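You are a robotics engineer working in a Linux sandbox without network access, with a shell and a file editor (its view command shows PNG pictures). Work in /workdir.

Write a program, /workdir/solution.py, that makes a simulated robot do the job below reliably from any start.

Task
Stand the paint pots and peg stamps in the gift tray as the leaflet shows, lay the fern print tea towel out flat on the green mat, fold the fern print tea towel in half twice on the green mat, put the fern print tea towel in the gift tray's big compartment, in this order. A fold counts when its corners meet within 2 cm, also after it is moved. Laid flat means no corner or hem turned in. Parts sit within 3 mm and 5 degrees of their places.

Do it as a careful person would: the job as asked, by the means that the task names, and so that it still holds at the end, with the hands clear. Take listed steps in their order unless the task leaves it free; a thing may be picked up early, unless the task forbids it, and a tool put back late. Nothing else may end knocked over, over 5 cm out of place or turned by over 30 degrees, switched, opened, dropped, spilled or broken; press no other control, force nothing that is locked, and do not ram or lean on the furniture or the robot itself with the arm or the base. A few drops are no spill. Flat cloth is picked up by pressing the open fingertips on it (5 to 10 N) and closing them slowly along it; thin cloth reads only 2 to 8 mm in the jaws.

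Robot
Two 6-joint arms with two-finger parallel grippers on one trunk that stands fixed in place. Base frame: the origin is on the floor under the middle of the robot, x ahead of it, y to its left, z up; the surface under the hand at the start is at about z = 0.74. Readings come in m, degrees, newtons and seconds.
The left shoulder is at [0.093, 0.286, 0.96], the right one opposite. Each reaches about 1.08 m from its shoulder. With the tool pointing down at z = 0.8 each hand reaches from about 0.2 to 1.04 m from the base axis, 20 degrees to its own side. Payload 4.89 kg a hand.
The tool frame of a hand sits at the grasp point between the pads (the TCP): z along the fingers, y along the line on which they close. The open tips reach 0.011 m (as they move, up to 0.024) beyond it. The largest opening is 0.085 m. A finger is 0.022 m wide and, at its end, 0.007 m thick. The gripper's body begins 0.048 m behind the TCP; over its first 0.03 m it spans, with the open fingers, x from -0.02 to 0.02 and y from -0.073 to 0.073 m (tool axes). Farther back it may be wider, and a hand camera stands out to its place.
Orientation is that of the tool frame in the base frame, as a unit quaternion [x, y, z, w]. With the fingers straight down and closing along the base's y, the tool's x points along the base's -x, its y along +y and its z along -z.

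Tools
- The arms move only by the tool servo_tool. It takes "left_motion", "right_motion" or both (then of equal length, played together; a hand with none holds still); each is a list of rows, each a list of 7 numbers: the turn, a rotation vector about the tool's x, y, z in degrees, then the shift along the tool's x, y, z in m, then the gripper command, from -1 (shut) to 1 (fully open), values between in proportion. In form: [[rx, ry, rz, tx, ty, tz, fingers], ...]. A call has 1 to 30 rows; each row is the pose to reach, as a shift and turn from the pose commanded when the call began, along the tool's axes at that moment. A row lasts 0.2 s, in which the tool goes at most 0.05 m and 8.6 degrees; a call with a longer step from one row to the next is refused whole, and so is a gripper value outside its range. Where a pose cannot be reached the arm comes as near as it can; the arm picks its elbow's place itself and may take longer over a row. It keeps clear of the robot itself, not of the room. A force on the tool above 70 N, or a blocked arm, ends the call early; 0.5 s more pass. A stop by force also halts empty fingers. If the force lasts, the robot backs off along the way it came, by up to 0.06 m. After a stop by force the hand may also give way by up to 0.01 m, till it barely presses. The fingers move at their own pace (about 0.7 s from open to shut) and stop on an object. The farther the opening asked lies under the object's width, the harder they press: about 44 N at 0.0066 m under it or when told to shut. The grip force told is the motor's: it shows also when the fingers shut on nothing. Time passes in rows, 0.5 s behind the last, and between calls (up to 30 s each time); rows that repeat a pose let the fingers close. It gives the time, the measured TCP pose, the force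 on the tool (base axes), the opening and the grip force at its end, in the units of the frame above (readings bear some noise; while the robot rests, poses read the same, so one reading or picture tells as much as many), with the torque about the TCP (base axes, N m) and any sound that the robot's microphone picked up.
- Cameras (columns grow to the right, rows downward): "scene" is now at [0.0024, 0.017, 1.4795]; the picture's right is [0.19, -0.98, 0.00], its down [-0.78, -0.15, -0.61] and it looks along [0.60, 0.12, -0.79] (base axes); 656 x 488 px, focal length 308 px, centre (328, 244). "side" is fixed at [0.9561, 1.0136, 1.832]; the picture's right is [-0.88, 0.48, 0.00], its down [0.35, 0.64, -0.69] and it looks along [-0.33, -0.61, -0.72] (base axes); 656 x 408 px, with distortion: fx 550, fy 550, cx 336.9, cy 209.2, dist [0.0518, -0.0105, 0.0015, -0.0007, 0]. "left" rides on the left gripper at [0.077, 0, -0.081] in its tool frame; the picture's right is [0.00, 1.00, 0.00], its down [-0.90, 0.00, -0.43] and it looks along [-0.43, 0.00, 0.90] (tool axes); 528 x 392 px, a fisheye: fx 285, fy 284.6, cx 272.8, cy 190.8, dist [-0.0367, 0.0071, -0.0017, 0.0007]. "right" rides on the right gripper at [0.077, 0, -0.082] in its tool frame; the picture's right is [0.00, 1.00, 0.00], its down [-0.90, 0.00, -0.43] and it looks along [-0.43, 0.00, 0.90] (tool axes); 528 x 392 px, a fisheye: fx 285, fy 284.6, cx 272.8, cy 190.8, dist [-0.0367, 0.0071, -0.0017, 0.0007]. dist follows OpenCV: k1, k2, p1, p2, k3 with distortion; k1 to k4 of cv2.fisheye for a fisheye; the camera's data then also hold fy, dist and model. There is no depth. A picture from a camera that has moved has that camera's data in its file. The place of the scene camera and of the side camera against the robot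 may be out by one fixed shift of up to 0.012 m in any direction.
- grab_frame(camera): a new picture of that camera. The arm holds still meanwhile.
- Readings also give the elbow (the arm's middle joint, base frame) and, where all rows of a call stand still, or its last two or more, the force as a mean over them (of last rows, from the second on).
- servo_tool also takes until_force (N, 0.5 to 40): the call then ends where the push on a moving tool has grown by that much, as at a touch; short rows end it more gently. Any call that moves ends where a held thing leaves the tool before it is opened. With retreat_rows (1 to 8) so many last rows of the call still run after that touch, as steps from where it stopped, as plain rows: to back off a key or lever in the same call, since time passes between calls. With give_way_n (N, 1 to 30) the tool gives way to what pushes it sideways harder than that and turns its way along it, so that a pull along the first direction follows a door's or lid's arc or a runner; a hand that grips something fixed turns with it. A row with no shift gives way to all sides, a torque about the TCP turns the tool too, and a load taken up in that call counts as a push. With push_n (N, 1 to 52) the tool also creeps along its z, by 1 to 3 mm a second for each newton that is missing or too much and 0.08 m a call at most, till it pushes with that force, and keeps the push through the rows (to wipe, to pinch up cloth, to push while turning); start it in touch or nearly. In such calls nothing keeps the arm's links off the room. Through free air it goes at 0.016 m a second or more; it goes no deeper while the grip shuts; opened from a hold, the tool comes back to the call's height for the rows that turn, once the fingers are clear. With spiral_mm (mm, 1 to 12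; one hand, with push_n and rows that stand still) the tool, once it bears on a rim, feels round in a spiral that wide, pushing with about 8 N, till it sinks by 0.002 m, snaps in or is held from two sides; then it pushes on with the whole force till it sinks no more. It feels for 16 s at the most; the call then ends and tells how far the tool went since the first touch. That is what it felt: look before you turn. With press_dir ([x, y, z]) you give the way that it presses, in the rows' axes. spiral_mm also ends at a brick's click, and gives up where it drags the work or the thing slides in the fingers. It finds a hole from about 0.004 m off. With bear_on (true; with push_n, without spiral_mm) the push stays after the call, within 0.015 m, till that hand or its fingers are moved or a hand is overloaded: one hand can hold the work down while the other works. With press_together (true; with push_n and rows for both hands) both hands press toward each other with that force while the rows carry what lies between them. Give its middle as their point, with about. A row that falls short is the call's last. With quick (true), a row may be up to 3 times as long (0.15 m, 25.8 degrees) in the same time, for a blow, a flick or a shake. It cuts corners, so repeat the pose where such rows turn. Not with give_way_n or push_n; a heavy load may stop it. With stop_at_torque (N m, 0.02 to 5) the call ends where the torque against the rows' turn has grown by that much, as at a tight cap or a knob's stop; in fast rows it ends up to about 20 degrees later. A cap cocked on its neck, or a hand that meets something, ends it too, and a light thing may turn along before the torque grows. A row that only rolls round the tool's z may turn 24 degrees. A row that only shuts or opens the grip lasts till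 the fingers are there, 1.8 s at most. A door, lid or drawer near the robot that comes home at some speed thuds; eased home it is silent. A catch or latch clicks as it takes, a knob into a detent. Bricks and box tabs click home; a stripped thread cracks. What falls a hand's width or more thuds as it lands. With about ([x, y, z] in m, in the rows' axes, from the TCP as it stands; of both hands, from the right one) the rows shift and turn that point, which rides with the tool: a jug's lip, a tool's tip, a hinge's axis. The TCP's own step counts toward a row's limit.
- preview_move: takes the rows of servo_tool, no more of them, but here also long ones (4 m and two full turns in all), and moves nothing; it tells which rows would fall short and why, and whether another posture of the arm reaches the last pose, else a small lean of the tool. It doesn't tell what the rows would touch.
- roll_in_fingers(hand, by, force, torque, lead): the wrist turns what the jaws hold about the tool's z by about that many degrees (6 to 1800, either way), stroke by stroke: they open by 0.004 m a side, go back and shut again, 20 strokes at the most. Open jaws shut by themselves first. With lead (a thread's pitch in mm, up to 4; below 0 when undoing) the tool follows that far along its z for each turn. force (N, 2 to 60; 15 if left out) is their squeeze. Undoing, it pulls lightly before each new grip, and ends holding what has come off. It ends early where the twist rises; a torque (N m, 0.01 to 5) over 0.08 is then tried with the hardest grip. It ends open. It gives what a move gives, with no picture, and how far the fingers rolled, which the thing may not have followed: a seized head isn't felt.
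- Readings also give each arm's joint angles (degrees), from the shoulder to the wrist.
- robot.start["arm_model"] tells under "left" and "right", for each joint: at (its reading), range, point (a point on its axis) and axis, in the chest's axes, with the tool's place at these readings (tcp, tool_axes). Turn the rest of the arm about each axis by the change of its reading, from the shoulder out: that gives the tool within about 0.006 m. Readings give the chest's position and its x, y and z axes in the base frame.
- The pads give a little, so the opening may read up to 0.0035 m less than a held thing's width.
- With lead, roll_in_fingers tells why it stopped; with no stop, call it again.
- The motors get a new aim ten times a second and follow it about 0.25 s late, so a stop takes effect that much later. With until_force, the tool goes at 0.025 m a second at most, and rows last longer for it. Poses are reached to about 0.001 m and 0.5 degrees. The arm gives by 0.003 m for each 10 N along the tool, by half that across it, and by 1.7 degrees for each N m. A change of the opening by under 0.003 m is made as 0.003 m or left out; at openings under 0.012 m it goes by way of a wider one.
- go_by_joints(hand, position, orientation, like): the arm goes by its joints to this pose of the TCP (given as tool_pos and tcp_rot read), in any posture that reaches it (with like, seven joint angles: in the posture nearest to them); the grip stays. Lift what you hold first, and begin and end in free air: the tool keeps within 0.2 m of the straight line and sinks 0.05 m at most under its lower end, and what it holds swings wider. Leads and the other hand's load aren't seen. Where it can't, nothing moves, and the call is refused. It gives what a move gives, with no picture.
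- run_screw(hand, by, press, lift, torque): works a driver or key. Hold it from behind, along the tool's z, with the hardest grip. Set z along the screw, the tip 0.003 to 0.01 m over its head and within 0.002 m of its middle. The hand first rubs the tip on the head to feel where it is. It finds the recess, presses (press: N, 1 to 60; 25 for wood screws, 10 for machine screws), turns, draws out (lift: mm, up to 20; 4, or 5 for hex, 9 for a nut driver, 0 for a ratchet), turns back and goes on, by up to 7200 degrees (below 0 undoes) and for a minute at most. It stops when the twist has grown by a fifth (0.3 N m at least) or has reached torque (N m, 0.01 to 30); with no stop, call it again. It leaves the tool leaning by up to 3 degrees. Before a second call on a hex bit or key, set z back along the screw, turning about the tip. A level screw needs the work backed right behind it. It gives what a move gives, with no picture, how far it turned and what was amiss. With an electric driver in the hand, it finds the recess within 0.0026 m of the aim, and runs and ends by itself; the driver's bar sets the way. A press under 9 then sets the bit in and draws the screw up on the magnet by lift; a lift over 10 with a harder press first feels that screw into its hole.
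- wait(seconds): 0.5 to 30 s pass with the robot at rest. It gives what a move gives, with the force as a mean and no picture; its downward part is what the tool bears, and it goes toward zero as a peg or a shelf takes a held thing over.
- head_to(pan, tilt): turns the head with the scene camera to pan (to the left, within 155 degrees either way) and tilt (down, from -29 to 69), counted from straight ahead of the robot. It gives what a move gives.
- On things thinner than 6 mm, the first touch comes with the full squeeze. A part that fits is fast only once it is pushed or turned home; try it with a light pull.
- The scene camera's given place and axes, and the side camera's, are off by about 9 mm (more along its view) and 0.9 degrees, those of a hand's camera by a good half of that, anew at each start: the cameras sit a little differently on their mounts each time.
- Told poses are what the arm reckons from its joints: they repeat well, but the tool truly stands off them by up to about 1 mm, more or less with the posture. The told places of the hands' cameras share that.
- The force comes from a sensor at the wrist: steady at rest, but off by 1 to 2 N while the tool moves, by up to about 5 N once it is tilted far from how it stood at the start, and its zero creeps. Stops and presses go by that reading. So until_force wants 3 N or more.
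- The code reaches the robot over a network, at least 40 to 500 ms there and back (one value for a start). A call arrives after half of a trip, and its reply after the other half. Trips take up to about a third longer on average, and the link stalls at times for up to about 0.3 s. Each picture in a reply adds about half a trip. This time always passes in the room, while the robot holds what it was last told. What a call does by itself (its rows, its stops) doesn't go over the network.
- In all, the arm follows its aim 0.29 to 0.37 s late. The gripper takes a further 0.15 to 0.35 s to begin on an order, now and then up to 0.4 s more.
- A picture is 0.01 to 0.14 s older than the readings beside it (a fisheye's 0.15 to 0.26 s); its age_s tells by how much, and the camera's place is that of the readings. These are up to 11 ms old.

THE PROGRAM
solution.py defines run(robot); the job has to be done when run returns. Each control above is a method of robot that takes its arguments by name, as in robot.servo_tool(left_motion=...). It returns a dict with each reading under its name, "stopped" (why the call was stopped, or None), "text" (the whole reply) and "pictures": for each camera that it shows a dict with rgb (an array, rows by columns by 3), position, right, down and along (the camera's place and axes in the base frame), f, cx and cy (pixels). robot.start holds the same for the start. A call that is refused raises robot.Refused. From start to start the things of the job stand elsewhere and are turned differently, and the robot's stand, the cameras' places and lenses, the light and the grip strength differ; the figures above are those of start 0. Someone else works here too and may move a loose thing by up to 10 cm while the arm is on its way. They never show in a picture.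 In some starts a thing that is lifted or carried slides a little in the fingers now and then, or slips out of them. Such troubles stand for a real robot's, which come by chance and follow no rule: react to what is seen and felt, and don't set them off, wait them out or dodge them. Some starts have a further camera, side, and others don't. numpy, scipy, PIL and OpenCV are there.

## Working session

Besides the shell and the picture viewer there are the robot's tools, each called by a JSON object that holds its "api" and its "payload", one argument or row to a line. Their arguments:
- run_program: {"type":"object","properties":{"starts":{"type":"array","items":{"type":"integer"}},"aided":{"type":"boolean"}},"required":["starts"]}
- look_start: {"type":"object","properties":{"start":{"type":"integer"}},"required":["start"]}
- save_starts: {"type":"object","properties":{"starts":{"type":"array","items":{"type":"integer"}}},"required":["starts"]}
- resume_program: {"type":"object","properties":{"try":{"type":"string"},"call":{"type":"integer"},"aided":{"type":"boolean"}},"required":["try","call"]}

Start 0 reads:
t: 0.0
left_tool_pos: [0.4606, 0.3812, 1.0873]
left_tcp_rot: [-0.001, 1.0, -0.001, -0.001]
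left_wrist_force: [0.0, 0.0, 0.0]
left_wrist_torque: [0.0, 0.0, 0.0]
left_grip_width: 0.0851
left_finger_force: 0.1
left_joint angles: [-14.0, -15.0, 0.0, 111.0, 95.9, 89.9, -13.9]
left_elbow: [-0.0451, 0.387, 1.3699]
right_tool_pos: [0.5873, -0.0886, 1.0075]
right_tcp_rot: [0.0, 1.0, 0.0, 0.0]
right_wrist_force: [0.0, 0.0, 0.0]
right_wrist_torque: [0.0, 0.0, 0.0]
right_grip_width: 0.0851
right_finger_force: 0.1
right_joint angles: [19.7, 18.3, 0.0, 88.7, 107.0, 90.0, 19.7]
right_elbow: [0.1829, -0.368, 1.3639]
chest position: [0.0, -0.0, 0.96]
chest axes: [[1.0, 0.0, 0.0], [0.0, 1.0, 0.0], [0.0, 0.0, 1.0]]
head pan, tilt: [10.9, 52.3]
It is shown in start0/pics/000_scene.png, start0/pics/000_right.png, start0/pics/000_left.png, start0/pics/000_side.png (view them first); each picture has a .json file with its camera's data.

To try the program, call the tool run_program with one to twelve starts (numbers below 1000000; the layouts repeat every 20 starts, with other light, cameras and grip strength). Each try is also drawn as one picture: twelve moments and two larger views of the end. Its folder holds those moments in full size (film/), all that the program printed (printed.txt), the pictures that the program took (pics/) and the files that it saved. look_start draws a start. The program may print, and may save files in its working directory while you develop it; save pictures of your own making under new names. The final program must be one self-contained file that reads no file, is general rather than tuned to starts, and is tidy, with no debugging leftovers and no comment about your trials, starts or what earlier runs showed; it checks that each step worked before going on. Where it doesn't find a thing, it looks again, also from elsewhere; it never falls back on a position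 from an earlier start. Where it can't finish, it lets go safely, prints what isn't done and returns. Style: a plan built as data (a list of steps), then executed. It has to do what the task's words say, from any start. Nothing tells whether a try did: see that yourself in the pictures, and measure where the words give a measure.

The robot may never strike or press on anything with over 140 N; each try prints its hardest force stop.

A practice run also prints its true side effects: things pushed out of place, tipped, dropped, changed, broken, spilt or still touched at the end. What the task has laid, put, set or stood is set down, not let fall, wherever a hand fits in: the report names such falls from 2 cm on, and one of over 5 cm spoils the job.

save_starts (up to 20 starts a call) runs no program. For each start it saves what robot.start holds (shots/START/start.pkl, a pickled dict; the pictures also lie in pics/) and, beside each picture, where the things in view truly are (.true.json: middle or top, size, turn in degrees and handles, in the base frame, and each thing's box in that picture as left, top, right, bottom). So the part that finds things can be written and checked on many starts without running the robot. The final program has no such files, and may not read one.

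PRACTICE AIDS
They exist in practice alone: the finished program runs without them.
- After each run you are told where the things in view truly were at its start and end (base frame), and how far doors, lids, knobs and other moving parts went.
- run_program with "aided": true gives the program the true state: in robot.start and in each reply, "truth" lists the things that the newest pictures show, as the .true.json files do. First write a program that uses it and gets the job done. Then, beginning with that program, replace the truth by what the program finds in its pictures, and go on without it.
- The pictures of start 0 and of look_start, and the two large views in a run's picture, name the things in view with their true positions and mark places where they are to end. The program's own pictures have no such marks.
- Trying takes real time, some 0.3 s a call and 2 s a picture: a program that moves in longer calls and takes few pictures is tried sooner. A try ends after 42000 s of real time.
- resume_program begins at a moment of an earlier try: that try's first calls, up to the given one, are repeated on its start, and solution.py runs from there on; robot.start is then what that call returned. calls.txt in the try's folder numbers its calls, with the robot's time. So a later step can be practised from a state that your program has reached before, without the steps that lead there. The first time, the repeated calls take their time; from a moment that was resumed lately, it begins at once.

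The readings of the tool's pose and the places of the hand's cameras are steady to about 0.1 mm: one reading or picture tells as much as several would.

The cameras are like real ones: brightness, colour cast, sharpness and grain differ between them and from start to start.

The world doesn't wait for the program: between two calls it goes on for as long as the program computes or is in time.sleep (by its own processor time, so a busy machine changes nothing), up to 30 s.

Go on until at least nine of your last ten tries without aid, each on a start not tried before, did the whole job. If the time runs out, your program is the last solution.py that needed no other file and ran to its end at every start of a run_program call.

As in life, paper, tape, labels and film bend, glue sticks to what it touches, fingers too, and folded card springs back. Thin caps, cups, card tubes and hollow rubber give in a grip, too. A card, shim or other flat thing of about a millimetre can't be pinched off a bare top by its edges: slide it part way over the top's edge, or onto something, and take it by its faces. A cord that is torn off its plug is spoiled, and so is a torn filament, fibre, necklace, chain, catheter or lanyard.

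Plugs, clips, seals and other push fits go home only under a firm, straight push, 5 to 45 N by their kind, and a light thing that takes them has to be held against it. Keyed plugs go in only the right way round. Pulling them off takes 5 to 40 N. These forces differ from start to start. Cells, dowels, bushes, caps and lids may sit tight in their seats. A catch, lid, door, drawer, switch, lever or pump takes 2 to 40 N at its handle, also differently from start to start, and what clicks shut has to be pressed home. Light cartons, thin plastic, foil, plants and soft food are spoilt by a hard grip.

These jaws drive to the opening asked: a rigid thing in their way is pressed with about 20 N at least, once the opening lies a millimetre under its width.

```bash
cd /workdir; ls -laR . | head -50; cat start0/pics/*.json; nproc; free -g; python3 -c "import numpy, scipy, cv2, PIL; print(numpy.__version__, scipy.__version__, cv2.__version__, PIL.__version__)"; python3 --version
```

```text
.:
total 16
drwxr-xr-x  4 agent agent 4096 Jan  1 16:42 .
drwxr-xr-x 22 root  root  4096 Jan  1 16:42 ..
drwxr-xr-x  2 agent agent 4096 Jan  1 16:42 pics
drwxr-xr-x  3 agent agent 4096 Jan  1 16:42 start0

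./pics:
total 8
drwxr-xr-x 2 agent agent 4096 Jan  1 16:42 .
drwxr-xr-x 4 agent agent 4096 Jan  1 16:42 ..

./start0:
total 12
drwxr-xr-x 3 agent agent 4096 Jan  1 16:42 .
drwxr-xr-x 4 agent agent 4096 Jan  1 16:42 ..
drwxr-xr-x 2 agent agent 4096 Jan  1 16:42 pics

./start0/pics:
total 1528
drwxr-xr-x 2 agent agent   4096 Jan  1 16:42 .
drwxr-xr-x 3 agent agent   4096 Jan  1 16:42 ..
-rw-r--r-- 1 agent agent    272 Jan  1  1970 000_left.json
-rw-r--r-- 1 agent agent 316533 Jan  1  1970 000_left.png
-rw-r--r-- 1 agent agent    271 Jan  1  1970 000_right.json
-rw-r--r-- 1 agent agent 290852 Jan  1  1970 000_right.png
-rw-r--r-- 1 agent agent    194 Jan  1  1970 000_scene.json
-rw-r--r-- 1 agent agent 486254 Jan  1  1970 000_scene.png
-rw-r--r-- 1 agent agent    276 Jan  1  1970 000_side.json
-rw-r--r-- 1 agent agent 434180 Jan  1  1970 000_side.png
{"position": [0.3838, 0.381, 1.1688], "right": [-0.0019, 1.0, -0.0004], "down": [0.9034, 0.0018, 0.4288], "along": [0.4288, 0.0005, -0.9034], "f": 285.0, "cx": 272.8, "cy": 190.8, "fy": 284.6, "dist": [-0.0367, 0.0071, -0.0017, 0.0007], "model": "fisheye", "age_s": 0.238}{"position": [0.5107, -0.0877, 1.0872], "right": [0.0006, 1.0, 0.0016], "down": [0.903, -0.0012, 0.4297], "along": [0.4297, 0.0013, -0.903], "f": 285.0, "cx": 272.8, "cy": 190.8, "fy": 284.6, "dist": [-0.0367, 0.0071, -0.0017, 0.0007], "model": "fisheye", "age_s": 0.208}{"position": [0.0024, 0.017, 1.4795], "right": [0.1896, -0.9819, 0.0], "down": [-0.777, -0.15, -0.6113], "along": [0.6003, 0.1159, -0.7914], "f": 308.3, "cx": 328.0, "cy": 244.0, "age_s": 0.095}{"position": [0.9561, 1.0136, 1.832], "right": [-0.8791, 0.4766, 0.0], "down": [0.3452, 0.6368, -0.6894], "along": [-0.3286, -0.6061, -0.7243], "f": 550.0, "cx": 336.9, "cy": 209.2, "fy": 550.0, "dist": [0.0518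, -0.0105, 0.0015, -0.0007, 0], "model": "radial", "age_s": 0.089}2
               total        used        free      shared  buff/cache   available
Mem:               3           0           3           0           0           3
Swap:              0           0           0
2.3.5 1.16.1 4.12.0 12.3.0
Python 3.13.15
```

View /workdir/start0/pics/000_scene.png

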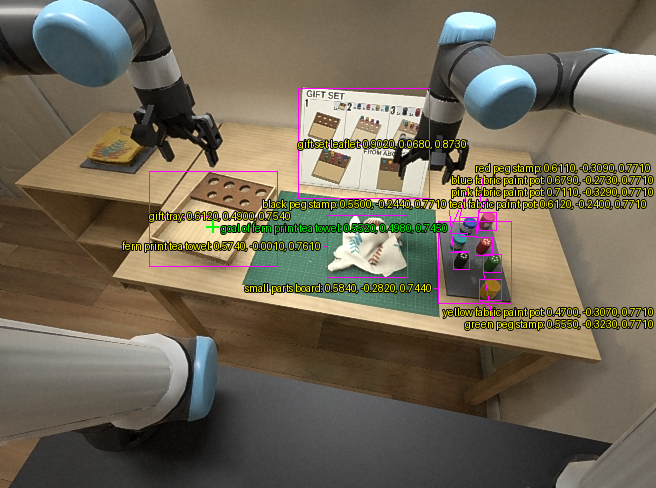

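View /workdir/start0/pics/000_right.png

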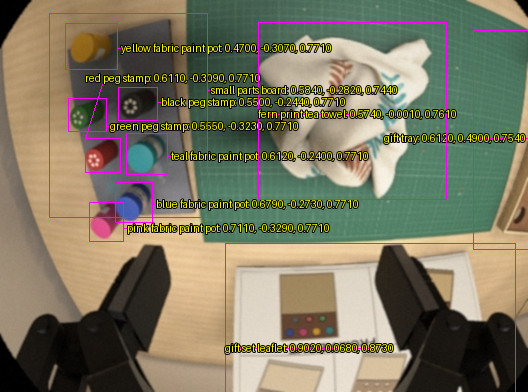

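View /workdir/start0/pics/000_left.png

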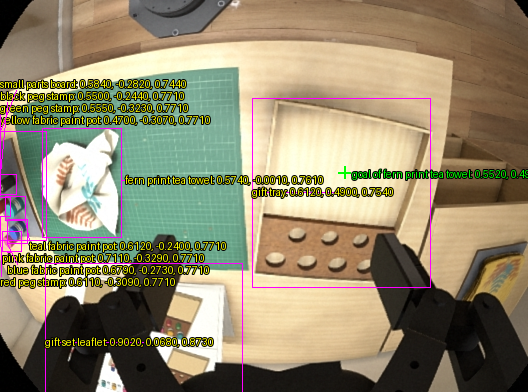

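View /workdir/start0/pics/000_side.png

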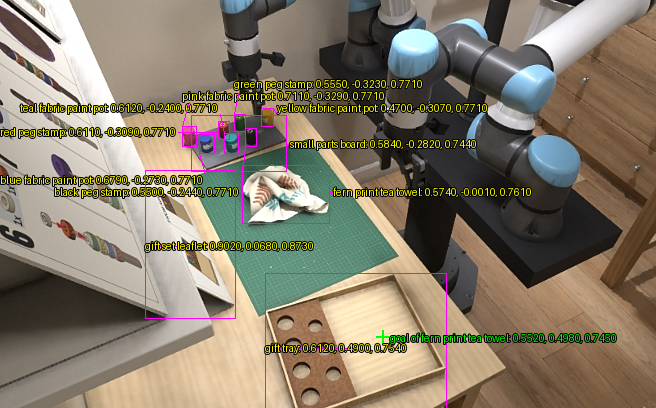

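{"api": "save_starts", "payload": {
  "starts": [0,1,2,3,4,5,6,7,8,9,10,11,12,13,14,15,16,17,18,19]
}}

```text
shots/0: start.pkl, pics/000_scene.true.json, pics/000_right.true.json, pics/000_left.true.json, pics/000_side.true.json
shots/1: start.pkl, pics/000_scene.true.json, pics/000_right.true.json, pics/000_left.true.json, pics/000_side.true.json
shots/2: start.pkl, pics/000_scene.true.json, pics/000_right.true.json, pics/000_left.true.json, pics/000_side.true.json
shots/3: start.pkl, pics/000_scene.true.json, pics/000_right.true.json, pics/000_left.true.json, pics/000_side.true.json
shots/4: start.pkl, pics/000_scene.true.json, pics/000_right.true.json, pics/000_left.true.json, pics/000_side.true.json
shots/5: start.pkl, pics/000_scene.true.json, pics/000_right.true.json, pics/000_left.true.json, pics/000_side.true.json
shots/6: start.pkl, pics/000_scene.true.json, pics/000_right.true.json, pics/000_left.true.json, pics/000_side.true.json
shots/7: start.pkl, pics/000_scene.true.json, pics/000_right.true.json, pics/000_left.true.json, pics/000_side.true.json
shots/8: start.pkl, pics/000_scene.true.json, pics/000_right.true.json, pics/000_left.true.json, pics/000_side.true.json
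shots/9: start.pkl, pics/000_scene.true.json, pics/000_right.true.json, pics/000_left.true.json, pics/000_side.true.json
shots/10: start.pkl, pics/000_scene.true.json, pics/000_right.true.json, pics/000_left.true.json, pics/000_side.true.json
shots/11: start.pkl, pics/000_scene.true.json, pics/000_right.true.json, pics/000_left.true.json, pics/000_side.true.json
shots/12: start.pkl, pics/000_scene.true.json, pics/000_right.true.json, pics/000_left.true.json, pics/000_side.true.json
shots/13: start.pkl, pics/000_scene.true.json, pics/000_right.true.json, pics/000_left.true.json, pics/000_side.true.json
shots/14: start.pkl, pics/000_scene.true.json, pics/000_right.true.json, pics/000_left.true.json, pics/000_side.true.json
shots/15: start.pkl, pics/000_scene.true.json, pics/000_right.true.json, pics/000_left.true.json, pics/000_side.true.json
shots/16: start.pkl, pics/000_scene.true.json, pics/000_right.true.json, pics/000_left.true.json, pics/000_side.true.json
shots/17: start.pkl, pics/000_scene.true.json, pics/000_right.true.json, pics/000_left.true.json, pics/000_side.true.json
shots/18: start.pkl, pics/000_scene.true.json, pics/000_right.true.json, pics/000_left.true.json, pics/000_side.true.json
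shots/19: start.pkl, pics/000_scene.true.json, pics/000_right.true.json, pics/000_left.true.json, pics/000_side.true.json
```

```bash
cd /workdir; ls -R shots/0; cat shots/0/pics/000_scene.true.json; echo; python3 -c "
import pickle
s=pickle.load(open('shots/0/start.pkl','rb'))
for k,v in s.items():
    if k=='pictures':
        for c,p in v.items(): print(c,{a:(b if a!='rgb' else b.shape) for a,b in p.items()})
    else: print(k,':',v)
"
```

```text
shots/0:
pics
start.pkl

shots/0/pics:
000_left.json
000_left.png
000_left.true.json
000_right.json
000_right.png
000_right.true.json
000_scene.json
000_scene.png
000_scene.true.json
000_side.json
000_side.png
000_side.true.json
{"time_s": 0.0, "things": [{"name": "gift tray", "centre": [0.612, 0.49, 0.754], "size": [0.26, 0.32, 0.028], "yaw": -98.0, "tilt": 0, "foot_top_z": [0.74, 0.768], "box": [149, 171, 277, 266]}, {"name": "teal fabric paint pot", "centre": [0.612, -0.24, 0.771], "size": [0.036, 0.036, 0.045], "yaw": -87.0, "tilt": 0, "foot_top_z": [0.749, 0.794], "box": [449, 233, 467, 252]}, {"name": "yellow fabric paint pot", "centre": [0.47, -0.307, 0.771], "size": [0.036, 0.036, 0.045], "yaw": 51.0, "tilt": 0, "foot_top_z": [0.749, 0.794], "box": [479, 279, 501, 300]}, {"name": "pink fabric paint pot", "centre": [0.711, -0.329, 0.771], "size": [0.036, 0.036, 0.045], "yaw": -5.0, "tilt": 0, "foot_top_z": [0.749, 0.794], "box": [478, 212, 496, 230]}, {"name": "blue fabric paint pot", "centre": [0.679, -0.273, 0.771], "size": [0.036, 0.036, 0.045], "yaw": -115.0, "tilt": 0, "foot_top_z": [0.749, 0.794], "box": [459, 217, 477, 236]}, {"name": "green peg stamp", "centre": [0.555, -0.323, 0.771], "size": [0.03, 0.03, 0.044], "yaw": 93.0, "tilt": 0, "foot_top_z": [0.749, 0.793], "box": [483, 254, 501, 272]}, {"name": "red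 peg stamp", "centre": [0.611, -0.309, 0.771], "size": [0.03, 0.03, 0.044], "yaw": 152.0, "tilt": 0, "foot_top_z": [0.749, 0.793], "box": [475, 237, 492, 255]}, {"name": "black peg stamp", "centre": [0.55, -0.244, 0.771], "size": [0.03, 0.03, 0.044], "yaw": 173.0, "tilt": 0, "foot_top_z": [0.749, 0.793], "box": [453, 251, 469, 269]}, {"name": "fern print tea towel", "centre": [0.574, -0.001, 0.761], "corners": [[0.479, -0.048, 0.741], [0.631, -0.075, 0.771], [0.685, 0.059, 0.75], [0.48, 0.116, 0.744]], "top_z": 0.818, "own_corners": [[0.685, 0.059, 0.75], [0.612, -0.033, 0.741], [0.479, -0.048, 0.741], [0.48, 0.116, 0.744]], "lies_open": 0.24, "box": [327, 215, 407, 277]}, {"name": "green mat", "top": [0.575, 0.07, 0.74], "size": [0.52, 0.38], "yaw": -90.0}, {"name": "gift tray's big compartment", "top": [0.552, 0.498, 0.745], "size": [0.25, 0.19], "yaw": -98.0}, {"name": "small parts board", "centre": [0.584, -0.282, 0.744], "size": [0.16, 0.26, 0.009], "yaw": -87.0, "tilt": 0, "foot_top_z": [0.74, 0.749], "box": [438, 221, 511, 303]}, {"name": "gift set leaflet", "centre": [0.902, 0.068, 0.873], "size": [0.42, 0.193, 0.265], "yaw": -89.0, "tilt": 0, "foot_top_z": [0.74, 1.005], "box": [298, 88, 429, 198]}]}
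stopped : None
text : t: 0.0
left_tool_pos: [0.4606, 0.3812, 1.0873]
left_tcp_rot: [-0.001, 1.0, -0.001, -0.001]
left_wrist_force: [0.0, 0.0, 0.0]
left_wrist_torque: [0.0, 0.0, 0.0]
left_grip_width: 0.0851
left_finger_force: 0.1
left_joint angles: [-14.0, -15.0, 0.0, 111.0, 95.9, 89.9, -13.9]
left_elbow: [-0.0451, 0.387, 1.3699]
right_tool_pos: [0.5873, -0.0886, 1.0075]
right_tcp_rot: [0.0, 1.0, 0.0, 0.0]
right_wrist_force: [0.0, 0.0, 0.0]
right_wrist_torque: [0.0, 0.0, 0.0]
right_grip_width: 0.0851
right_finger_force: 0.1
right_joint angles: [19.7, 18.3, 0.0, 88.7, 107.0, 90.0, 19.7]
right_elbow: [0.1829, -0.368, 1.3639]
chest position: [0.0, -0.0, 0.96]
chest axes: [[1.0, 0.0, 0.0], [0.0, 1.0, 0.0], [0.0, 0.0, 1.0]]
head pan, tilt: [10.9, 52.3]
t : 0.0
left_tool_pos : [0.4606, 0.3812, 1.0873]
left_tcp_rot : [-0.001, 1.0, -0.001, -0.001]
left_wrist_force : [0.0, 0.0, 0.0]
left_wrist_torque : [0.0, 0.0, 0.0]
left_grip_width : 0.0851
left_finger_force : 0.1
left_joint angles : [-14.0, -15.0, 0.0, 111.0, 95.9, 89.9, -13.9]
left_elbow : [-0.0451, 0.387, 1.3699]
right_tool_pos : [0.5873, -0.0886, 1.0075]
right_tcp_rot : [0.0, 1.0, 0.0, 0.0]
right_wrist_force : [0.0, 0.0, 0.0]
right_wrist_torque : [0.0, 0.0, 0.0]
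right_grip_width : 0.0851
right_finger_force : 0.1
right_joint angles : [19.7, 18.3, 0.0, 88.7, 107.0, 90.0, 19.7]
right_elbow : [0.1829, -0.368, 1.3639]
chest position : [0.0, -0.0, 0.96]
chest axes : [[1.0, 0.0, 0.0], [0.0, 1.0, 0.0], [0.0, 0.0, 1.0]]
head pan, tilt : [10.9, 52.3]
scene {'position': array([0.0024, 0.017 , 1.4795]), 'right': array([ 0.1896, -0.9819,  0.    ]), 'down': array([-0.777 , -0.15  , -0.6113]), 'along': array([ 0.6003,  0.1159, -0.7914]), 'f': 308.3, 'cx': 328.0, 'cy': 244.0, 'age_s': 0.095, 'rgb': (488, 656, 3)}
right {'position': array([ 0.5107, -0.0877,  1.0872]), 'right': array([6.0e-04, 1.0e+00, 1.6e-03]), 'down': array([ 0.903 , -0.0012,  0.4297]), 'along': array([ 0.4297,  0.0013, -0.903 ]), 'f': 285.0, 'cx': 272.8, 'cy': 190.8, 'fy': 284.6, 'dist': array([-0.0367,  0.0071, -0.0017,  0.0007]), 'model': 'fisheye', 'age_s': 0.208, 'rgb': (392, 528, 3)}
left {'position': array([0.3838, 0.381 , 1.1688]), 'right': array([-1.9e-03,  1.0e+00, -4.0e-04]), 'down': array([0.9034, 0.0018, 0.4288]), 'along': array([ 4.288e-01,  5.000e-04, -9.034e-01]), 'f': 285.0, 'cx': 272.8, 'cy': 190.8, 'fy': 284.6, 'dist': array([-0.0367,  0.0071, -0.0017,  0.0007]), 'model': 'fisheye', 'age_s': 0.238, 'rgb': (392, 528, 3)}
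side {'position': array([0.9561, 1.0136, 1.832 ]), 'right': array([-0.8791,  0.4766,  0.    ]), 'down': array([ 0.3452,  0.6368, -0.6894]), 'along': array([-0.3286, -0.6061, -0.7243]), 'f': 550.0, 'cx': 336.9, 'cy': 209.2, 'fy': 550.0, 'dist': array([ 0.0518, -0.0105,  0.0015, -0.0007,  0.    ]), 'model': 'radial', 'age_s': 0.089, 'rgb': (408, 656, 3)}
arm_model : {'left': {'at': [-13.97, -15.02, 0.0, 111.03, 95.93, 89.93, -13.85], 'range': [[-170.0, 170.0], [-95.0, 112.0], [0.0, 0.0], [2.0, 164.0], [-66.0, 273.0], [-170.0, 170.0], [-175.0, 175.0]], 'point': [[0.06, 0.42, 0.0], [0.0933, 0.2861, 0.0], [0.0933, 0.2861, 0.0], [-0.0452, 0.3866, 0.4105], [0.3331, 0.4807, 0.3694], [0.3638, 0.3575, 0.3694], [0.4607, 0.3814, 0.2693]], 'axis': [[0.0, 0.0, -1.0], [-0.2413, 0.9704, 0.0], [0.0, 0.0, 0.0], [-0.2413, 0.9704, 0.0], [0.2413, -0.9704, 0.0], [0.9704, 0.2413, -0.0014], [0.001, 0.0015, 1.0]], 'slides': [False, False, False, False, False, False, False], 'tcp': [0.4605, 0.3812, 0.1273], 'tool_axes': [[-1.0, -0.002, 0.001], [-0.002, 1.0, -0.0015], [-0.001, -0.0015, -1.0]]}, 'right': {'at': [19.72, 18.27, 0.0, 88.67, 106.96, 89.98, 19.74], 'range': [[-170.0, 170.0], [-95.0, 112.0], [0.0, 0.0], [2.0, 164.0], [-66.0, 273.0], [-170.0, 170.0], [-175.0, 175.0]], 'point': [[0.06, -0.42, 0.0], [0.0134, -0.2901, 0.0], [0.0134, -0.2901, 0.0], [0.1831, -0.3685, 0.4036], [0.5361, -0.2419, 0.2893], [0.4932, -0.1224, 0.2893], [0.5874, -0.0886, 0.1894]], 'axis': [[0.0, 0.0, 1.0], [-0.3374, 0.9414, 0.0], [0.0, 0.0, 0.0], [-0.3374, 0.9414, 0.0], [0.3374, -0.9414, 0.0], [-0.9414, -0.3374, -0.0003], [0.0002, 0.0005, -1.0]], 'slides': [False, False, False, False, False, False, False], 'tcp': [0.5874, -0.0885, 0.0473], 'tool_axes': [[-1.0, 0.0005, -0.0002], [0.0005, 1.0, 0.0005], [0.0002, 0.0005,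 -1.0]]}}
```

```bash
cd /workdir; mkdir -p dev; python3 -c "
import pickle, json, numpy as np
from PIL import Image
for i in range(20):
    s=pickle.load(open(f'shots/{i}/start.pkl','rb'))
    print('---',i, s['left_tool_pos'], s['right_tool_pos'], s['head pan, tilt'], s['chest position'], list(s['pictures']), s['pictures']['scene']['f'], s['pictures']['scene']['position'],s['pictures']['scene']['rgb'].shape, s['pictures']['left']['f'], s['pictures']['left']['rgb'].shape)
    th={}
    for c in ['scene','left','right','side']:
        try:
            for t in json.load(open(f'shots/{i}/pics/000_{c}.true.json'))['things']: th[t['name']]=t
        except Exception as e: pass
    for n,t in th.items():
        print('   ',n,{k:v for k,v in t.items() if k not in('name','box','tilt')})
" > dev/truth.txt; head -120 dev/truth.txt
```

```text
--- 0 [0.4606, 0.3812, 1.0873] [0.5873, -0.0886, 1.0075] [10.9, 52.3] [0.0, -0.0, 0.96] ['scene', 'right', 'left', 'side'] 308.3 [0.0024 0.017  1.4795] (488, 656, 3) 285.0 (392, 528, 3)
    gift tray {'centre': [0.612, 0.49, 0.754], 'size': [0.26, 0.32, 0.028], 'yaw': -98.0, 'foot_top_z': [0.74, 0.768]}
    teal fabric paint pot {'centre': [0.612, -0.24, 0.771], 'size': [0.036, 0.036, 0.045], 'yaw': -87.0, 'foot_top_z': [0.749, 0.794]}
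    yellow fabric paint pot {'centre': [0.47, -0.307, 0.771], 'size': [0.036, 0.036, 0.045], 'yaw': 51.0, 'foot_top_z': [0.749, 0.794]}
    pink fabric paint pot {'centre': [0.711, -0.329, 0.771], 'size': [0.036, 0.036, 0.045], 'yaw': -5.0, 'foot_top_z': [0.749, 0.794]}
    blue fabric paint pot {'centre': [0.679, -0.273, 0.771], 'size': [0.036, 0.036, 0.045], 'yaw': -115.0, 'foot_top_z': [0.749, 0.794]}
    green peg stamp {'centre': [0.555, -0.323, 0.771], 'size': [0.03, 0.03, 0.044], 'yaw': 93.0, 'foot_top_z': [0.749, 0.793]}
    red peg stamp {'centre': [0.611, -0.309, 0.771], 'size': [0.03, 0.03, 0.044], 'yaw': 152.0, 'foot_top_z': [0.749, 0.793]}
    black peg stamp {'centre': [0.55, -0.244, 0.771], 'size': [0.03, 0.03, 0.044], 'yaw': 173.0, 'foot_top_z': [0.749, 0.793]}
    fern print tea towel {'centre': [0.574, -0.001, 0.761], 'corners': [[0.479, -0.048, 0.741], [0.631, -0.075, 0.771], [0.685, 0.059, 0.75], [0.48, 0.116, 0.744]], 'top_z': 0.818, 'own_corners': [[0.685, 0.059, 0.75], [0.612, -0.033, 0.741], [0.479, -0.048, 0.741], [0.48, 0.116, 0.744]], 'lies_open': 0.24}
    green mat {'top': [0.575, 0.07, 0.74], 'size': [0.52, 0.38], 'yaw': -90.0}
    gift tray's big compartment {'top': [0.552, 0.498, 0.745], 'size': [0.25, 0.19], 'yaw': -98.0}
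    small parts board {'centre': [0.584, -0.282, 0.744], 'size': [0.16, 0.26, 0.009], 'yaw': -87.0, 'foot_top_z': [0.74, 0.749]}
    gift set leaflet {'centre': [0.902, 0.068, 0.873], 'size': [0.42, 0.193, 0.265], 'yaw': -89.0, 'foot_top_z': [0.74, 1.005]}
--- 1 [0.5337, 0.1717, 1.0045] [0.5421, -0.2542, 1.0639] [-2.2, 45.2] [0.0001, 0.0001, 0.96] ['scene', 'right', 'left', 'side'] 292.9 [ 0.0126 -0.0038  1.4912] (488, 656, 3) 285.0 (392, 528, 3)
    gift tray {'centre': [0.741, 0.354, 0.754], 'size': [0.26, 0.32, 0.028], 'yaw': -82.0, 'foot_top_z': [0.74, 0.768]}
    teal fabric paint pot {'centre': [0.872, -0.479, 0.771], 'size': [0.036, 0.036, 0.045], 'yaw': -79.0, 'foot_top_z': [0.749, 0.794]}
    yellow fabric paint pot {'centre': [0.606, -0.507, 0.758], 'size': [0.036, 0.036, 0.045], 'yaw': 84.0, 'foot_top_z': [0.733, 0.783]}
    pink fabric paint pot {'centre': [0.614, -0.401, 0.758], 'size': [0.036, 0.036, 0.045], 'yaw': -90.0, 'foot_top_z': [0.734, 0.782]}
    blue fabric paint pot {'centre': [0.802, -0.499, 0.771], 'size': [0.036, 0.036, 0.045], 'yaw': 179.0, 'foot_top_z': [0.749, 0.794]}
    green peg stamp {'centre': [0.753, -0.48, 0.771], 'size': [0.03, 0.03, 0.044], 'yaw': 90.0, 'foot_top_z': [0.749, 0.793]}
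    red peg stamp {'centre': [0.877, -0.412, 0.771], 'size': [0.03, 0.03, 0.044], 'yaw': -120.0, 'foot_top_z': [0.749, 0.793]}
    black peg stamp {'centre': [0.776, -0.392, 0.771], 'size': [0.03, 0.03, 0.044], 'yaw': -137.0, 'foot_top_z': [0.749, 0.793]}
    fern print tea towel {'centre': [0.816, -0.126, 0.76], 'corners': [[0.724, -0.156, 0.756], [0.862, -0.209, 0.763], [0.923, -0.08, 0.748], [0.753, 0.009, 0.741]], 'top_z': 0.808, 'own_corners': [[0.923, -0.08, 0.748], [0.858, -0.169, 0.741], [0.746, -0.212, 0.741], [0.753, 0.009, 0.741]], 'lies_open': 0.24}
    green mat {'top': [0.775, -0.08, 0.74], 'size': [0.52, 0.38], 'yaw': -90.0}
    gift tray's big compartment {'top': [0.682, 0.346, 0.745], 'size': [0.25, 0.19], 'yaw': -82.0}
    small parts board {'centre': [0.785, -0.44, 0.744], 'size': [0.16, 0.26, 0.009], 'yaw': -90.0, 'foot_top_z': [0.74, 0.749]}
--- 2 [0.6252, 0.3532, 1.0721] [0.5402, -0.1505, 1.0983] [8.7, 46.5] [0.0001, 0.0001, 0.96] ['scene', 'right', 'left', 'side'] 268.7 [0.01   0.0147 1.4889] (488, 656, 3) 285.0 (392, 528, 3)
    gift tray {'centre': [0.713, 0.503, 0.754], 'size': [0.26, 0.32, 0.028], 'yaw': 99.0, 'foot_top_z': [0.74, 0.768]}
    teal fabric paint pot {'centre': [0.766, -0.251, 0.771], 'size': [0.036, 0.036, 0.045], 'yaw': -86.0, 'foot_top_z': [0.749, 0.794]}
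    yellow fabric paint pot {'centre': [0.865, -0.352, 0.771], 'size': [0.036, 0.036, 0.045], 'yaw': -64.0, 'foot_top_z': [0.749, 0.794]}
    pink fabric paint pot {'centre': [0.57, -0.189, 0.758], 'size': [0.036, 0.036, 0.045], 'yaw': -134.0, 'foot_top_z': [0.734, 0.782]}
    blue fabric paint pot {'centre': [0.799, -0.337, 0.771], 'size': [0.036, 0.036, 0.045], 'yaw': -36.0, 'foot_top_z': [0.749, 0.794]}
    green peg stamp {'centre': [0.711, -0.335, 0.771], 'size': [0.03, 0.03, 0.044], 'yaw': 94.0, 'foot_top_z': [0.749, 0.793]}
    red peg stamp {'centre': [0.831, -0.246, 0.771], 'size': [0.03, 0.03, 0.044], 'yaw': 134.0, 'foot_top_z': [0.749, 0.793]}
    black peg stamp {'centre': [0.716, -0.273, 0.771], 'size': [0.03, 0.03, 0.044], 'yaw': 118.0, 'foot_top_z': [0.749, 0.793]}
    fern print tea towel {'centre': [0.766, 0.024, 0.76], 'corners': [[0.674, -0.006, 0.756], [0.812, -0.059, 0.763], [0.873, 0.07, 0.748], [0.703, 0.159, 0.741]], 'top_z': 0.808, 'own_corners': [[0.873, 0.07, 0.748], [0.808, -0.019, 0.741], [0.696, -0.062, 0.741], [0.703, 0.159, 0.741]], 'lies_open': 0.24}
    green mat {'top': [0.725, 0.07, 0.74], 'size': [0.52, 0.38], 'yaw': -90.0}
    gift tray's big compartment {'top': [0.772, 0.512, 0.745], 'size': [0.25, 0.19], 'yaw': 99.0}
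    small parts board {'centre': [0.739, -0.293, 0.744], 'size': [0.16, 0.26, 0.009], 'yaw': -86.0, 'foot_top_z': [0.74, 0.749]}
--- 3 [0.6042, 0.2967, 1.0476] [0.538, -0.1571, 1.081] [3.8, 37.3] [-0.0, -0.0, 0.9601] ['scene', 'right', 'left', 'side'] 314.9 [0.0202 0.0071 1.5052] (488, 656, 3) 285.0 (392, 528, 3)
    gift tray {'centre': [0.825, 0.397, 0.754], 'size': [0.26, 0.32, 0.028], 'yaw': 77.0, 'foot_top_z': [0.74, 0.768]}
    teal fabric paint pot {'centre': [0.816, -0.381, 0.771], 'size': [0.036, 0.036, 0.045], 'yaw': 148.0, 'foot_top_z': [0.749, 0.794]}
    yellow fabric paint pot {'centre': [0.669, -0.448, 0.771], 'size': [0.036, 0.036, 0.045], 'yaw': -160.0, 'foot_top_z': [0.749, 0.794]}
    pink fabric paint pot {'centre': [0.606, -0.352, 0.758], 'size': [0.036, 0.036, 0.045], 'yaw': -85.0, 'foot_top_z': [0.734, 0.782]}
    blue fabric paint pot {'centre': [0.883, -0.424, 0.771], 'size': [0.036, 0.036, 0.045], 'yaw': -89.0, 'foot_top_z': [0.749, 0.794]}
    green peg stamp {'centre': [0.818, -0.463, 0.771], 'size': [0.03, 0.03, 0.044], 'yaw': -152.0, 'foot_top_z': [0.749, 0.793]}
    red peg stamp {'centre': [0.882, -0.344, 0.771], 'size': [0.03, 0.03, 0.044], 'yaw': 131.0, 'foot_top_z': [0.749, 0.793]}
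    black peg stamp {'centre': [0.748, -0.386, 0.771], 'size': [0.03, 0.03, 0.044], 'yaw': -92.0, 'foot_top_z': [0.749, 0.793]}
    fern print tea towel {'centre': [0.816, -0.076, 0.76], 'corners': [[0.724, -0.106, 0.756], [0.862, -0.159, 0.763], [0.923, -0.03, 0.748], [0.753, 0.059, 0.741]], 'top_z': 0.808, 'own_corners': [[0.923, -0.03, 0.748], [0.858, -0.119, 0.741], [0.746, -0.162, 0.741], [0.753, 0.059, 0.741]], 'lies_open': 0.24}
    green mat {'top': [0.775, -0.03, 0.74], 'size': [0.52, 0.38], 'yaw': -90.0}
    gift tray's big compartment {'top': [0.884, 0.383, 0.745], 'size': [0.25, 0.19], 'yaw': 77.0}
--- 4 [0.5251, 0.4483, 0.9996] [0.5542, -0.0846, 1.1016] [10.1, 53.0] [0.0002, -0.0, 0.96] ['scene', 'right', 'left', 'side'] 299.4 [0.0016 0.0156 1.4783] (488, 656, 3) 285.0 (392, 528, 3)
    gift tray {'centre': [0.587, 0.496, 0.754], 'size': [0.26, 0.32, 0.028], 'yaw': -75.0, 'foot_top_z': [0.74, 0.768]}
    teal fabric paint pot {'centre': [0.572, -0.236, 0.771], 'size': [0.036, 0.036, 0.045], 'yaw': -7.0, 'foot_top_z': [0.749, 0.794]}
    yellow fabric paint pot {'centre': [0.462, -0.217, 0.771], 'size': [0.036, 0.036, 0.045], 'yaw': -4.0, 'foot_top_z': [0.749, 0.794]}
    pink fabric paint pot {'centre': [0.615, -0.414, 0.758], 'size': [0.036, 0.036, 0.045], 'yaw': -3.0, 'foot_top_z': [0.737, 0.778]}
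    blue fabric paint pot {'centre': [0.68, -0.33, 0.771], 'size': [0.036, 0.036, 0.045], 'yaw': -90.0, 'foot_top_z': [0.749, 0.794]}
    green peg stamp {'centre': [0.564, -0.349, 0.771], 'size': [0.03, 0.03, 0.044], 'yaw': -86.0, 'foot_top_z': [0.749, 0.793]}
    red peg stamp {'centre': [0.68, -0.25, 0.771], 'size': [0.03, 0.03, 0.044], 'yaw': 130.0, 'foot_top_z': [0.749, 0.793]}
    black peg stamp {'centre': [0.611, -0.308, 0.771], 'size': [0.03, 0.03, 0.044], 'yaw': -166.0, 'foot_top_z': [0.749, 0.793]}
    fern print tea towel {'centre': [0.616, 0.024, 0.76], 'corners': [[0.524, -0.006, 0.756], [0.662, -0.059, 0.763], [0.723, 0.07, 0.748], [0.553, 0.159, 0.741]], 'top_z': 0.808, 'own_corners': [[0.723, 0.07, 0.748], [0.658, -0.019, 0.741], [0.546, -0.062, 0.741], [0.553, 0.159, 0.741]], 'lies_open': 0.24}
    green mat {'top': [0.575, 0.07, 0.74], 'size': [0.52, 0.38], 'yaw': -90.0}
    gift tray's big compartment {'top': [0.529, 0.48, 0.745], 'size': [0.25, 0.19], 'yaw': -75.0}
    small parts board {'centre': [0.585, -0.29, 0.744], 'size': [0.16, 0.26, 0.009], 'yaw': -90.0, 'foot_top_z': [0.74, 0.749]}
--- 5 [0.5494, 0.318, 1.0388] [0.6101, -0.0809, 1.0542] [6.8, 48.7] [0.0, -0.0001, 0.9598] ['scene', 'right', 'left', 'side'] 266.0 [0.0078 0.0111 1.4853] (488, 656, 3) 285.0 (392, 528, 3)
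    gift tray {'centre': [0.717, 0.508, 0.754], 'size': [0.26, 0.32, 0.028], 'yaw': -102.0, 'foot_top_z': [0.74, 0.768]}
    teal fabric paint pot {'centre': [0.715, -0.25, 0.771], 'size': [0.036, 0.036, 0.045], 'yaw': -90.0, 'foot_top_z': [0.749, 0.794]}
    yellow fabric paint pot {'centre': [0.81, -0.259, 0.771], 'size': [0.036, 0.036, 0.045], 'yaw': 40.0, 'foot_top_z': [0.749, 0.794]}
    pink fabric paint pot {'centre': [0.505, -0.364, 0.758], 'size': [0.036, 0.036, 0.045], 'yaw': 93.0, 'foot_top_z': [0.734, 0.782]}
    blue fabric paint pot {'centre': [0.78, -0.33, 0.771], 'size': [0.036, 0.036, 0.045], 'yaw': -90.0, 'foot_top_z': [0.749, 0.794]}
    green peg stamp {'centre': [0.653, -0.33, 0.771], 'size': [0.03, 0.03, 0.044], 'yaw': 90.0, 'foot_top_z': [0.749, 0.793]}
    red peg stamp {'centre': [0.705, -0.333, 0.771], 'size': [0.03, 0.03, 0.044], 'yaw': -127.0, 'foot_top_z': [0.749, 0.793]}
    black peg stamp {'centre': [0.664, -0.268, 0.771], 'size': [0.03, 0.03, 0.044], 'yaw': 125.0, 'foot_top_z': [0.749, 0.793]}
    fern print tea towel {'centre': [0.716, 0.024, 0.76], 'corners': [[0.624, -0.006, 0.756], [0.762, -0.059, 0.763], [0.823, 0.07, 0.748], [0.653, 0.159, 0.741]], 'top_z': 0.808, 'own_corners': [[0.823, 0.07, 0.748], [0.758, -0.019, 0.741], [0.646, -0.062, 0.741], [0.653, 0.159, 0.741]], 'lies_open': 0.24}
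    green mat {'top': [0.675, 0.07, 0.74], 'size': [0.52, 0.38], 'yaw': -90.0}
    gift tray's big compartment {'top': [0.658, 0.52, 0.745], 'size': [0.25, 0.19], 'yaw': -102.0}
    small parts board {'centre': [0.685, -0.29, 0.744], 'size': [0.16, 0.26, 0.009], 'yaw': -90.0, 'foot_top_z': [0.74, 0.749]}
--- 6 [0.5642, 0.2791, 1.0829] [0.5423, -0.1424, 1.0483] [5.2, 44.9] [-0.0001, 0.0002, 0.9599] ['scene', 'right', 'left', 'side'] 263.9 [0.0125 0.009  1.4917] (488, 656, 3) 285.0 (392, 528, 3)
    gift tray {'centre': [0.829, 0.452, 0.754], 'size': [0.26, 0.32, 0.028], 'yaw': -99.0, 'foot_top_z': [0.74, 0.768]}
    teal fabric paint pot {'centre': [0.787, -0.298, 0.771], 'size': [0.036, 0.036, 0.045], 'yaw': -89.0, 'foot_top_z': [0.749, 0.794]}
    yellow fabric paint pot {'centre': [0.723, -0.286, 0.771], 'size': [0.036, 0.036, 0.045], 'yaw': -81.0, 'foot_top_z': [0.749, 0.794]}
    pink fabric paint pot {'centre': [0.607, -0.313, 0.758], 'size': [0.036, 0.036, 0.045], 'yaw': 93.0, 'foot_top_z': [0.734, 0.782]}
    blue fabric paint pot {'centre': [0.88, -0.38, 0.771], 'size': [0.036, 0.036, 0.045], 'yaw': -90.0, 'foot_top_z': [0.749, 0.794]}
    green peg stamp {'centre': [0.817, -0.364, 0.771], 'size': [0.03, 0.03, 0.044], 'yaw': 75.0, 'foot_top_z': [0.749, 0.793]}
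    red peg stamp {'centre': [0.88, -0.3, 0.771], 'size': [0.03, 0.03, 0.044], 'yaw': 130.0, 'foot_top_z': [0.749, 0.793]}
    black peg stamp {'centre': [0.765, -0.36, 0.771], 'size': [0.03, 0.03, 0.044], 'yaw': -113.0, 'foot_top_z': [0.749, 0.793]}
    fern print tea towel {'centre': [0.816, -0.026, 0.76], 'corners': [[0.724, -0.056, 0.756], [0.862, -0.109, 0.763], [0.923, 0.02, 0.748], [0.753, 0.109, 0.741]], 'top_z': 0.808, 'own_corners': [[0.923, 0.02, 0.748], [0.858, -0.069, 0.741], [0.746, -0.112, 0.741], [0.753, 0.109, 0.741]], 'lies_open': 0.24}
    green mat {'top': [0.775, 0.02, 0.74], 'size': [0.52, 0.38], 'yaw': -90.0}
    gift tray's big compartment {'top': [0.77, 0.462, 0.745], 'size': [0.25, 0.19], 'yaw': -99.0}
    small parts board {'centre': [0.785, -0.34, 0.744], 'size': [0.16, 0.26, 0.009], 'yaw': -90.0, 'foot_top_z': [0.74, 0.749]}
--- 7 [0.5778, 0.4601, 1.0044] [0.5535, -0.0901, 1.0678] [14.2, 48.7] [-0.0001, -0.0001, 0.9601] ['scene', 'right', 'left', 'side'] 327.1 [0.0057 0.0231 1.4853] (488, 656, 3) 285.0 (392, 528, 3)
    gift tray {'centre': [0.734, 0.566, 0.754], 'size': [0.26, 0.32, 0.028], 'yaw': 127.0, 'foot_top_z': [0.74, 0.768]}
    teal fabric paint pot {'centre': [0.715, -0.302, 0.771], 'size': [0.036, 0.036, 0.045], 'yaw': -99.0, 'foot_top_z': [0.749, 0.794]}
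    yellow fabric paint pot {'centre': [0.58, -0.334, 0.771], 'size': [0.036, 0.036, 0.045], 'yaw': -135.0, 'foot_top_z': [0.749, 0.794]}
    pink fabric paint pot {'centre': [0.577, -0.232, 0.771], 'size': [0.036, 0.036, 0.045], 'yaw': -84.0, 'foot_top_z': [0.749, 0.794]}
    blue fabric paint pot {'centre': [0.761, -0.367, 0.771], 'size': [0.036, 0.036, 0.045], 'yaw': 17.0, 'foot_top_z': [0.749, 0.794]}
    green peg stamp {'centre': [0.657, -0.354, 0.771], 'size': [0.03, 0.03, 0.044], 'yaw': -16.0, 'foot_top_z': [0.749, 0.793]}
    red peg stamp {'centre': [0.761, -0.235, 0.771], 'size': [0.03, 0.03, 0.044], 'yaw': -138.0, 'foot_top_z': [0.749, 0.793]}
    black peg stamp {'centre': [0.656, -0.263, 0.771], 'size': [0.03, 0.03, 0.044], 'yaw': 1.0, 'foot_top_z': [0.749, 0.793]}
    fern print tea towel {'centre': [0.668, 0.006, 0.758], 'corners': [[0.577, -0.033, 0.741], [0.689, -0.099, 0.756], [0.771, 0.07, 0.753], [0.583, 0.105, 0.76]], 'top_z': 0.82, 'own_corners': [[0.771, 0.07, 0.753], [0.707, -0.028, 0.741], [0.635, -0.099, 0.741], [0.66, 0.118, 0.765]], 'lies_open': 0.26}
    green mat {'top': [0.675, 0.07, 0.74], 'size': [0.52, 0.38], 'yaw': -90.0}
    gift tray's big compartment {'top': [0.782, 0.601, 0.745], 'size': [0.25, 0.19], 'yaw': 127.0}
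    small parts board {'centre': [0.685, -0.29, 0.744], 'size': [0.16, 0.26, 0.009], 'yaw': -90.0, 'foot_top_z': [0.74, 0.749]}
--- 8 [0.7192, 0.3661, 1.0177] [0.5929, -0.2712, 1.0577] [1.0, 44.5] [-0.0, 0.0001, 0.9599] ['scene', 'right', 'left', 'side'] 292.5 [0.0134 0.0017 1.4923] (488, 656, 3) 285.0 (392, 528, 3)
    gift tray {'centre': [0.841, 0.408, 0.754], 'size': [0.26, 0.32, 0.028], 'yaw': 87.0, 'foot_top_z': [0.74, 0.768]}
    teal fabric paint pot {'centre': [0.815, -0.35, 0.771], 'size': [0.036, 0.036, 0.045], 'yaw': -90.0, 'foot_top_z': [0.749, 0.794]}
    yellow fabric paint pot {'centre': [0.676, -0.521, 0.758], 'size': [0.036, 0.036, 0.045], 'yaw': 177.0, 'foot_top_z': [0.734, 0.782]}
    pink fabric paint pot {'centre': [0.611, -0.338, 0.758], 'size': [0.036, 0.036, 0.045], 'yaw': -92.0, 'foot_top_z': [0.734, 0.782]}
    blue fabric paint pot {'centre': [0.848, -0.469, 0.771], 'size': [0.036, 0.036, 0.045], 'yaw': 28.0, 'foot_top_z': [0.749, 0.794]}
    green peg stamp {'centre': [0.789, -0.444, 0.771], 'size': [0.03, 0.03, 0.044], 'yaw': 111.0, 'foot_top_z': [0.749, 0.793]}
    red peg stamp {'centre': [0.88, -0.35, 0.771], 'size': [0.03, 0.03, 0.044], 'yaw': 130.0, 'foot_top_z': [0.749, 0.793]}
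    black peg stamp {'centre': [0.748, -0.339, 0.771], 'size': [0.03, 0.03, 0.044], 'yaw': 160.0, 'foot_top_z': [0.749, 0.793]}
    fern print tea towel {'centre': [0.756, -0.104, 0.759], 'corners': [[0.644, -0.152, 0.741], [0.821, -0.181, 0.745], [0.861, -0.022, 0.758], [0.668, 0.026, 0.741]], 'top_z': 0.818, 'own_corners': [[0.861, -0.022, 0.758], [0.814, -0.134, 0.741], [0.706, -0.188, 0.741], [0.668, 0.026, 0.741]], 'lies_open': 0.31}
    green mat {'top': [0.775, -0.03, 0.74], 'size': [0.52, 0.38], 'yaw': -90.0}
    gift tray's big compartment {'top': [0.901, 0.405, 0.745], 'size': [0.25, 0.19], 'yaw': 87.0}
    small parts board {'centre': [0.785, -0.39, 0.744], 'size': [0.16, 0.26, 0.009], 'yaw': -90.0, 'foot_top_z': [0.74, 0.749]}
--- 9 [0.6869, 0.2513, 1.0019] [0.5308, -0.1795, 1.1017] [5.3, 46.3] [-0.0001, 0.0001, 0.96] ['scene', 'right', 'left', 'side'] 326.5 [0.011  0.009  1.4893] (488, 656, 3) 285.0 (392, 528, 3)
    gift tray {'centre': [0.792, 0.438, 0.754], 'size': [0.26, 0.32, 0.028], 'yaw': -167.0, 'foot_top_z': [0.74, 0.768]}
    teal fabric paint pot {'centre': [0.762, -0.37, 0.771], 'size': [0.036, 0.036, 0.045], 'yaw': -98.0, 'foot_top_z': [0.749, 0.794]}
```

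```bash
cd /workdir; python3 -c "
import pickle, json, numpy as np
from PIL import Image
ims=[pickle.load(open(f'shots/{i}/start.pkl','rb'))['pictures']['scene']['rgb'] for i in range(20)]
for k in range(0,20,6):
    sub=ims[k:k+6]
    W=Image.new('RGB',(656*3,488*2))
    for j,im in enumerate(sub): W.paste(Image.fromarray(im),(656*(j%3),488*(j//3)))
    W.save(f'dev/scenes_{k}.png')
"
```

```text
(no output)
```

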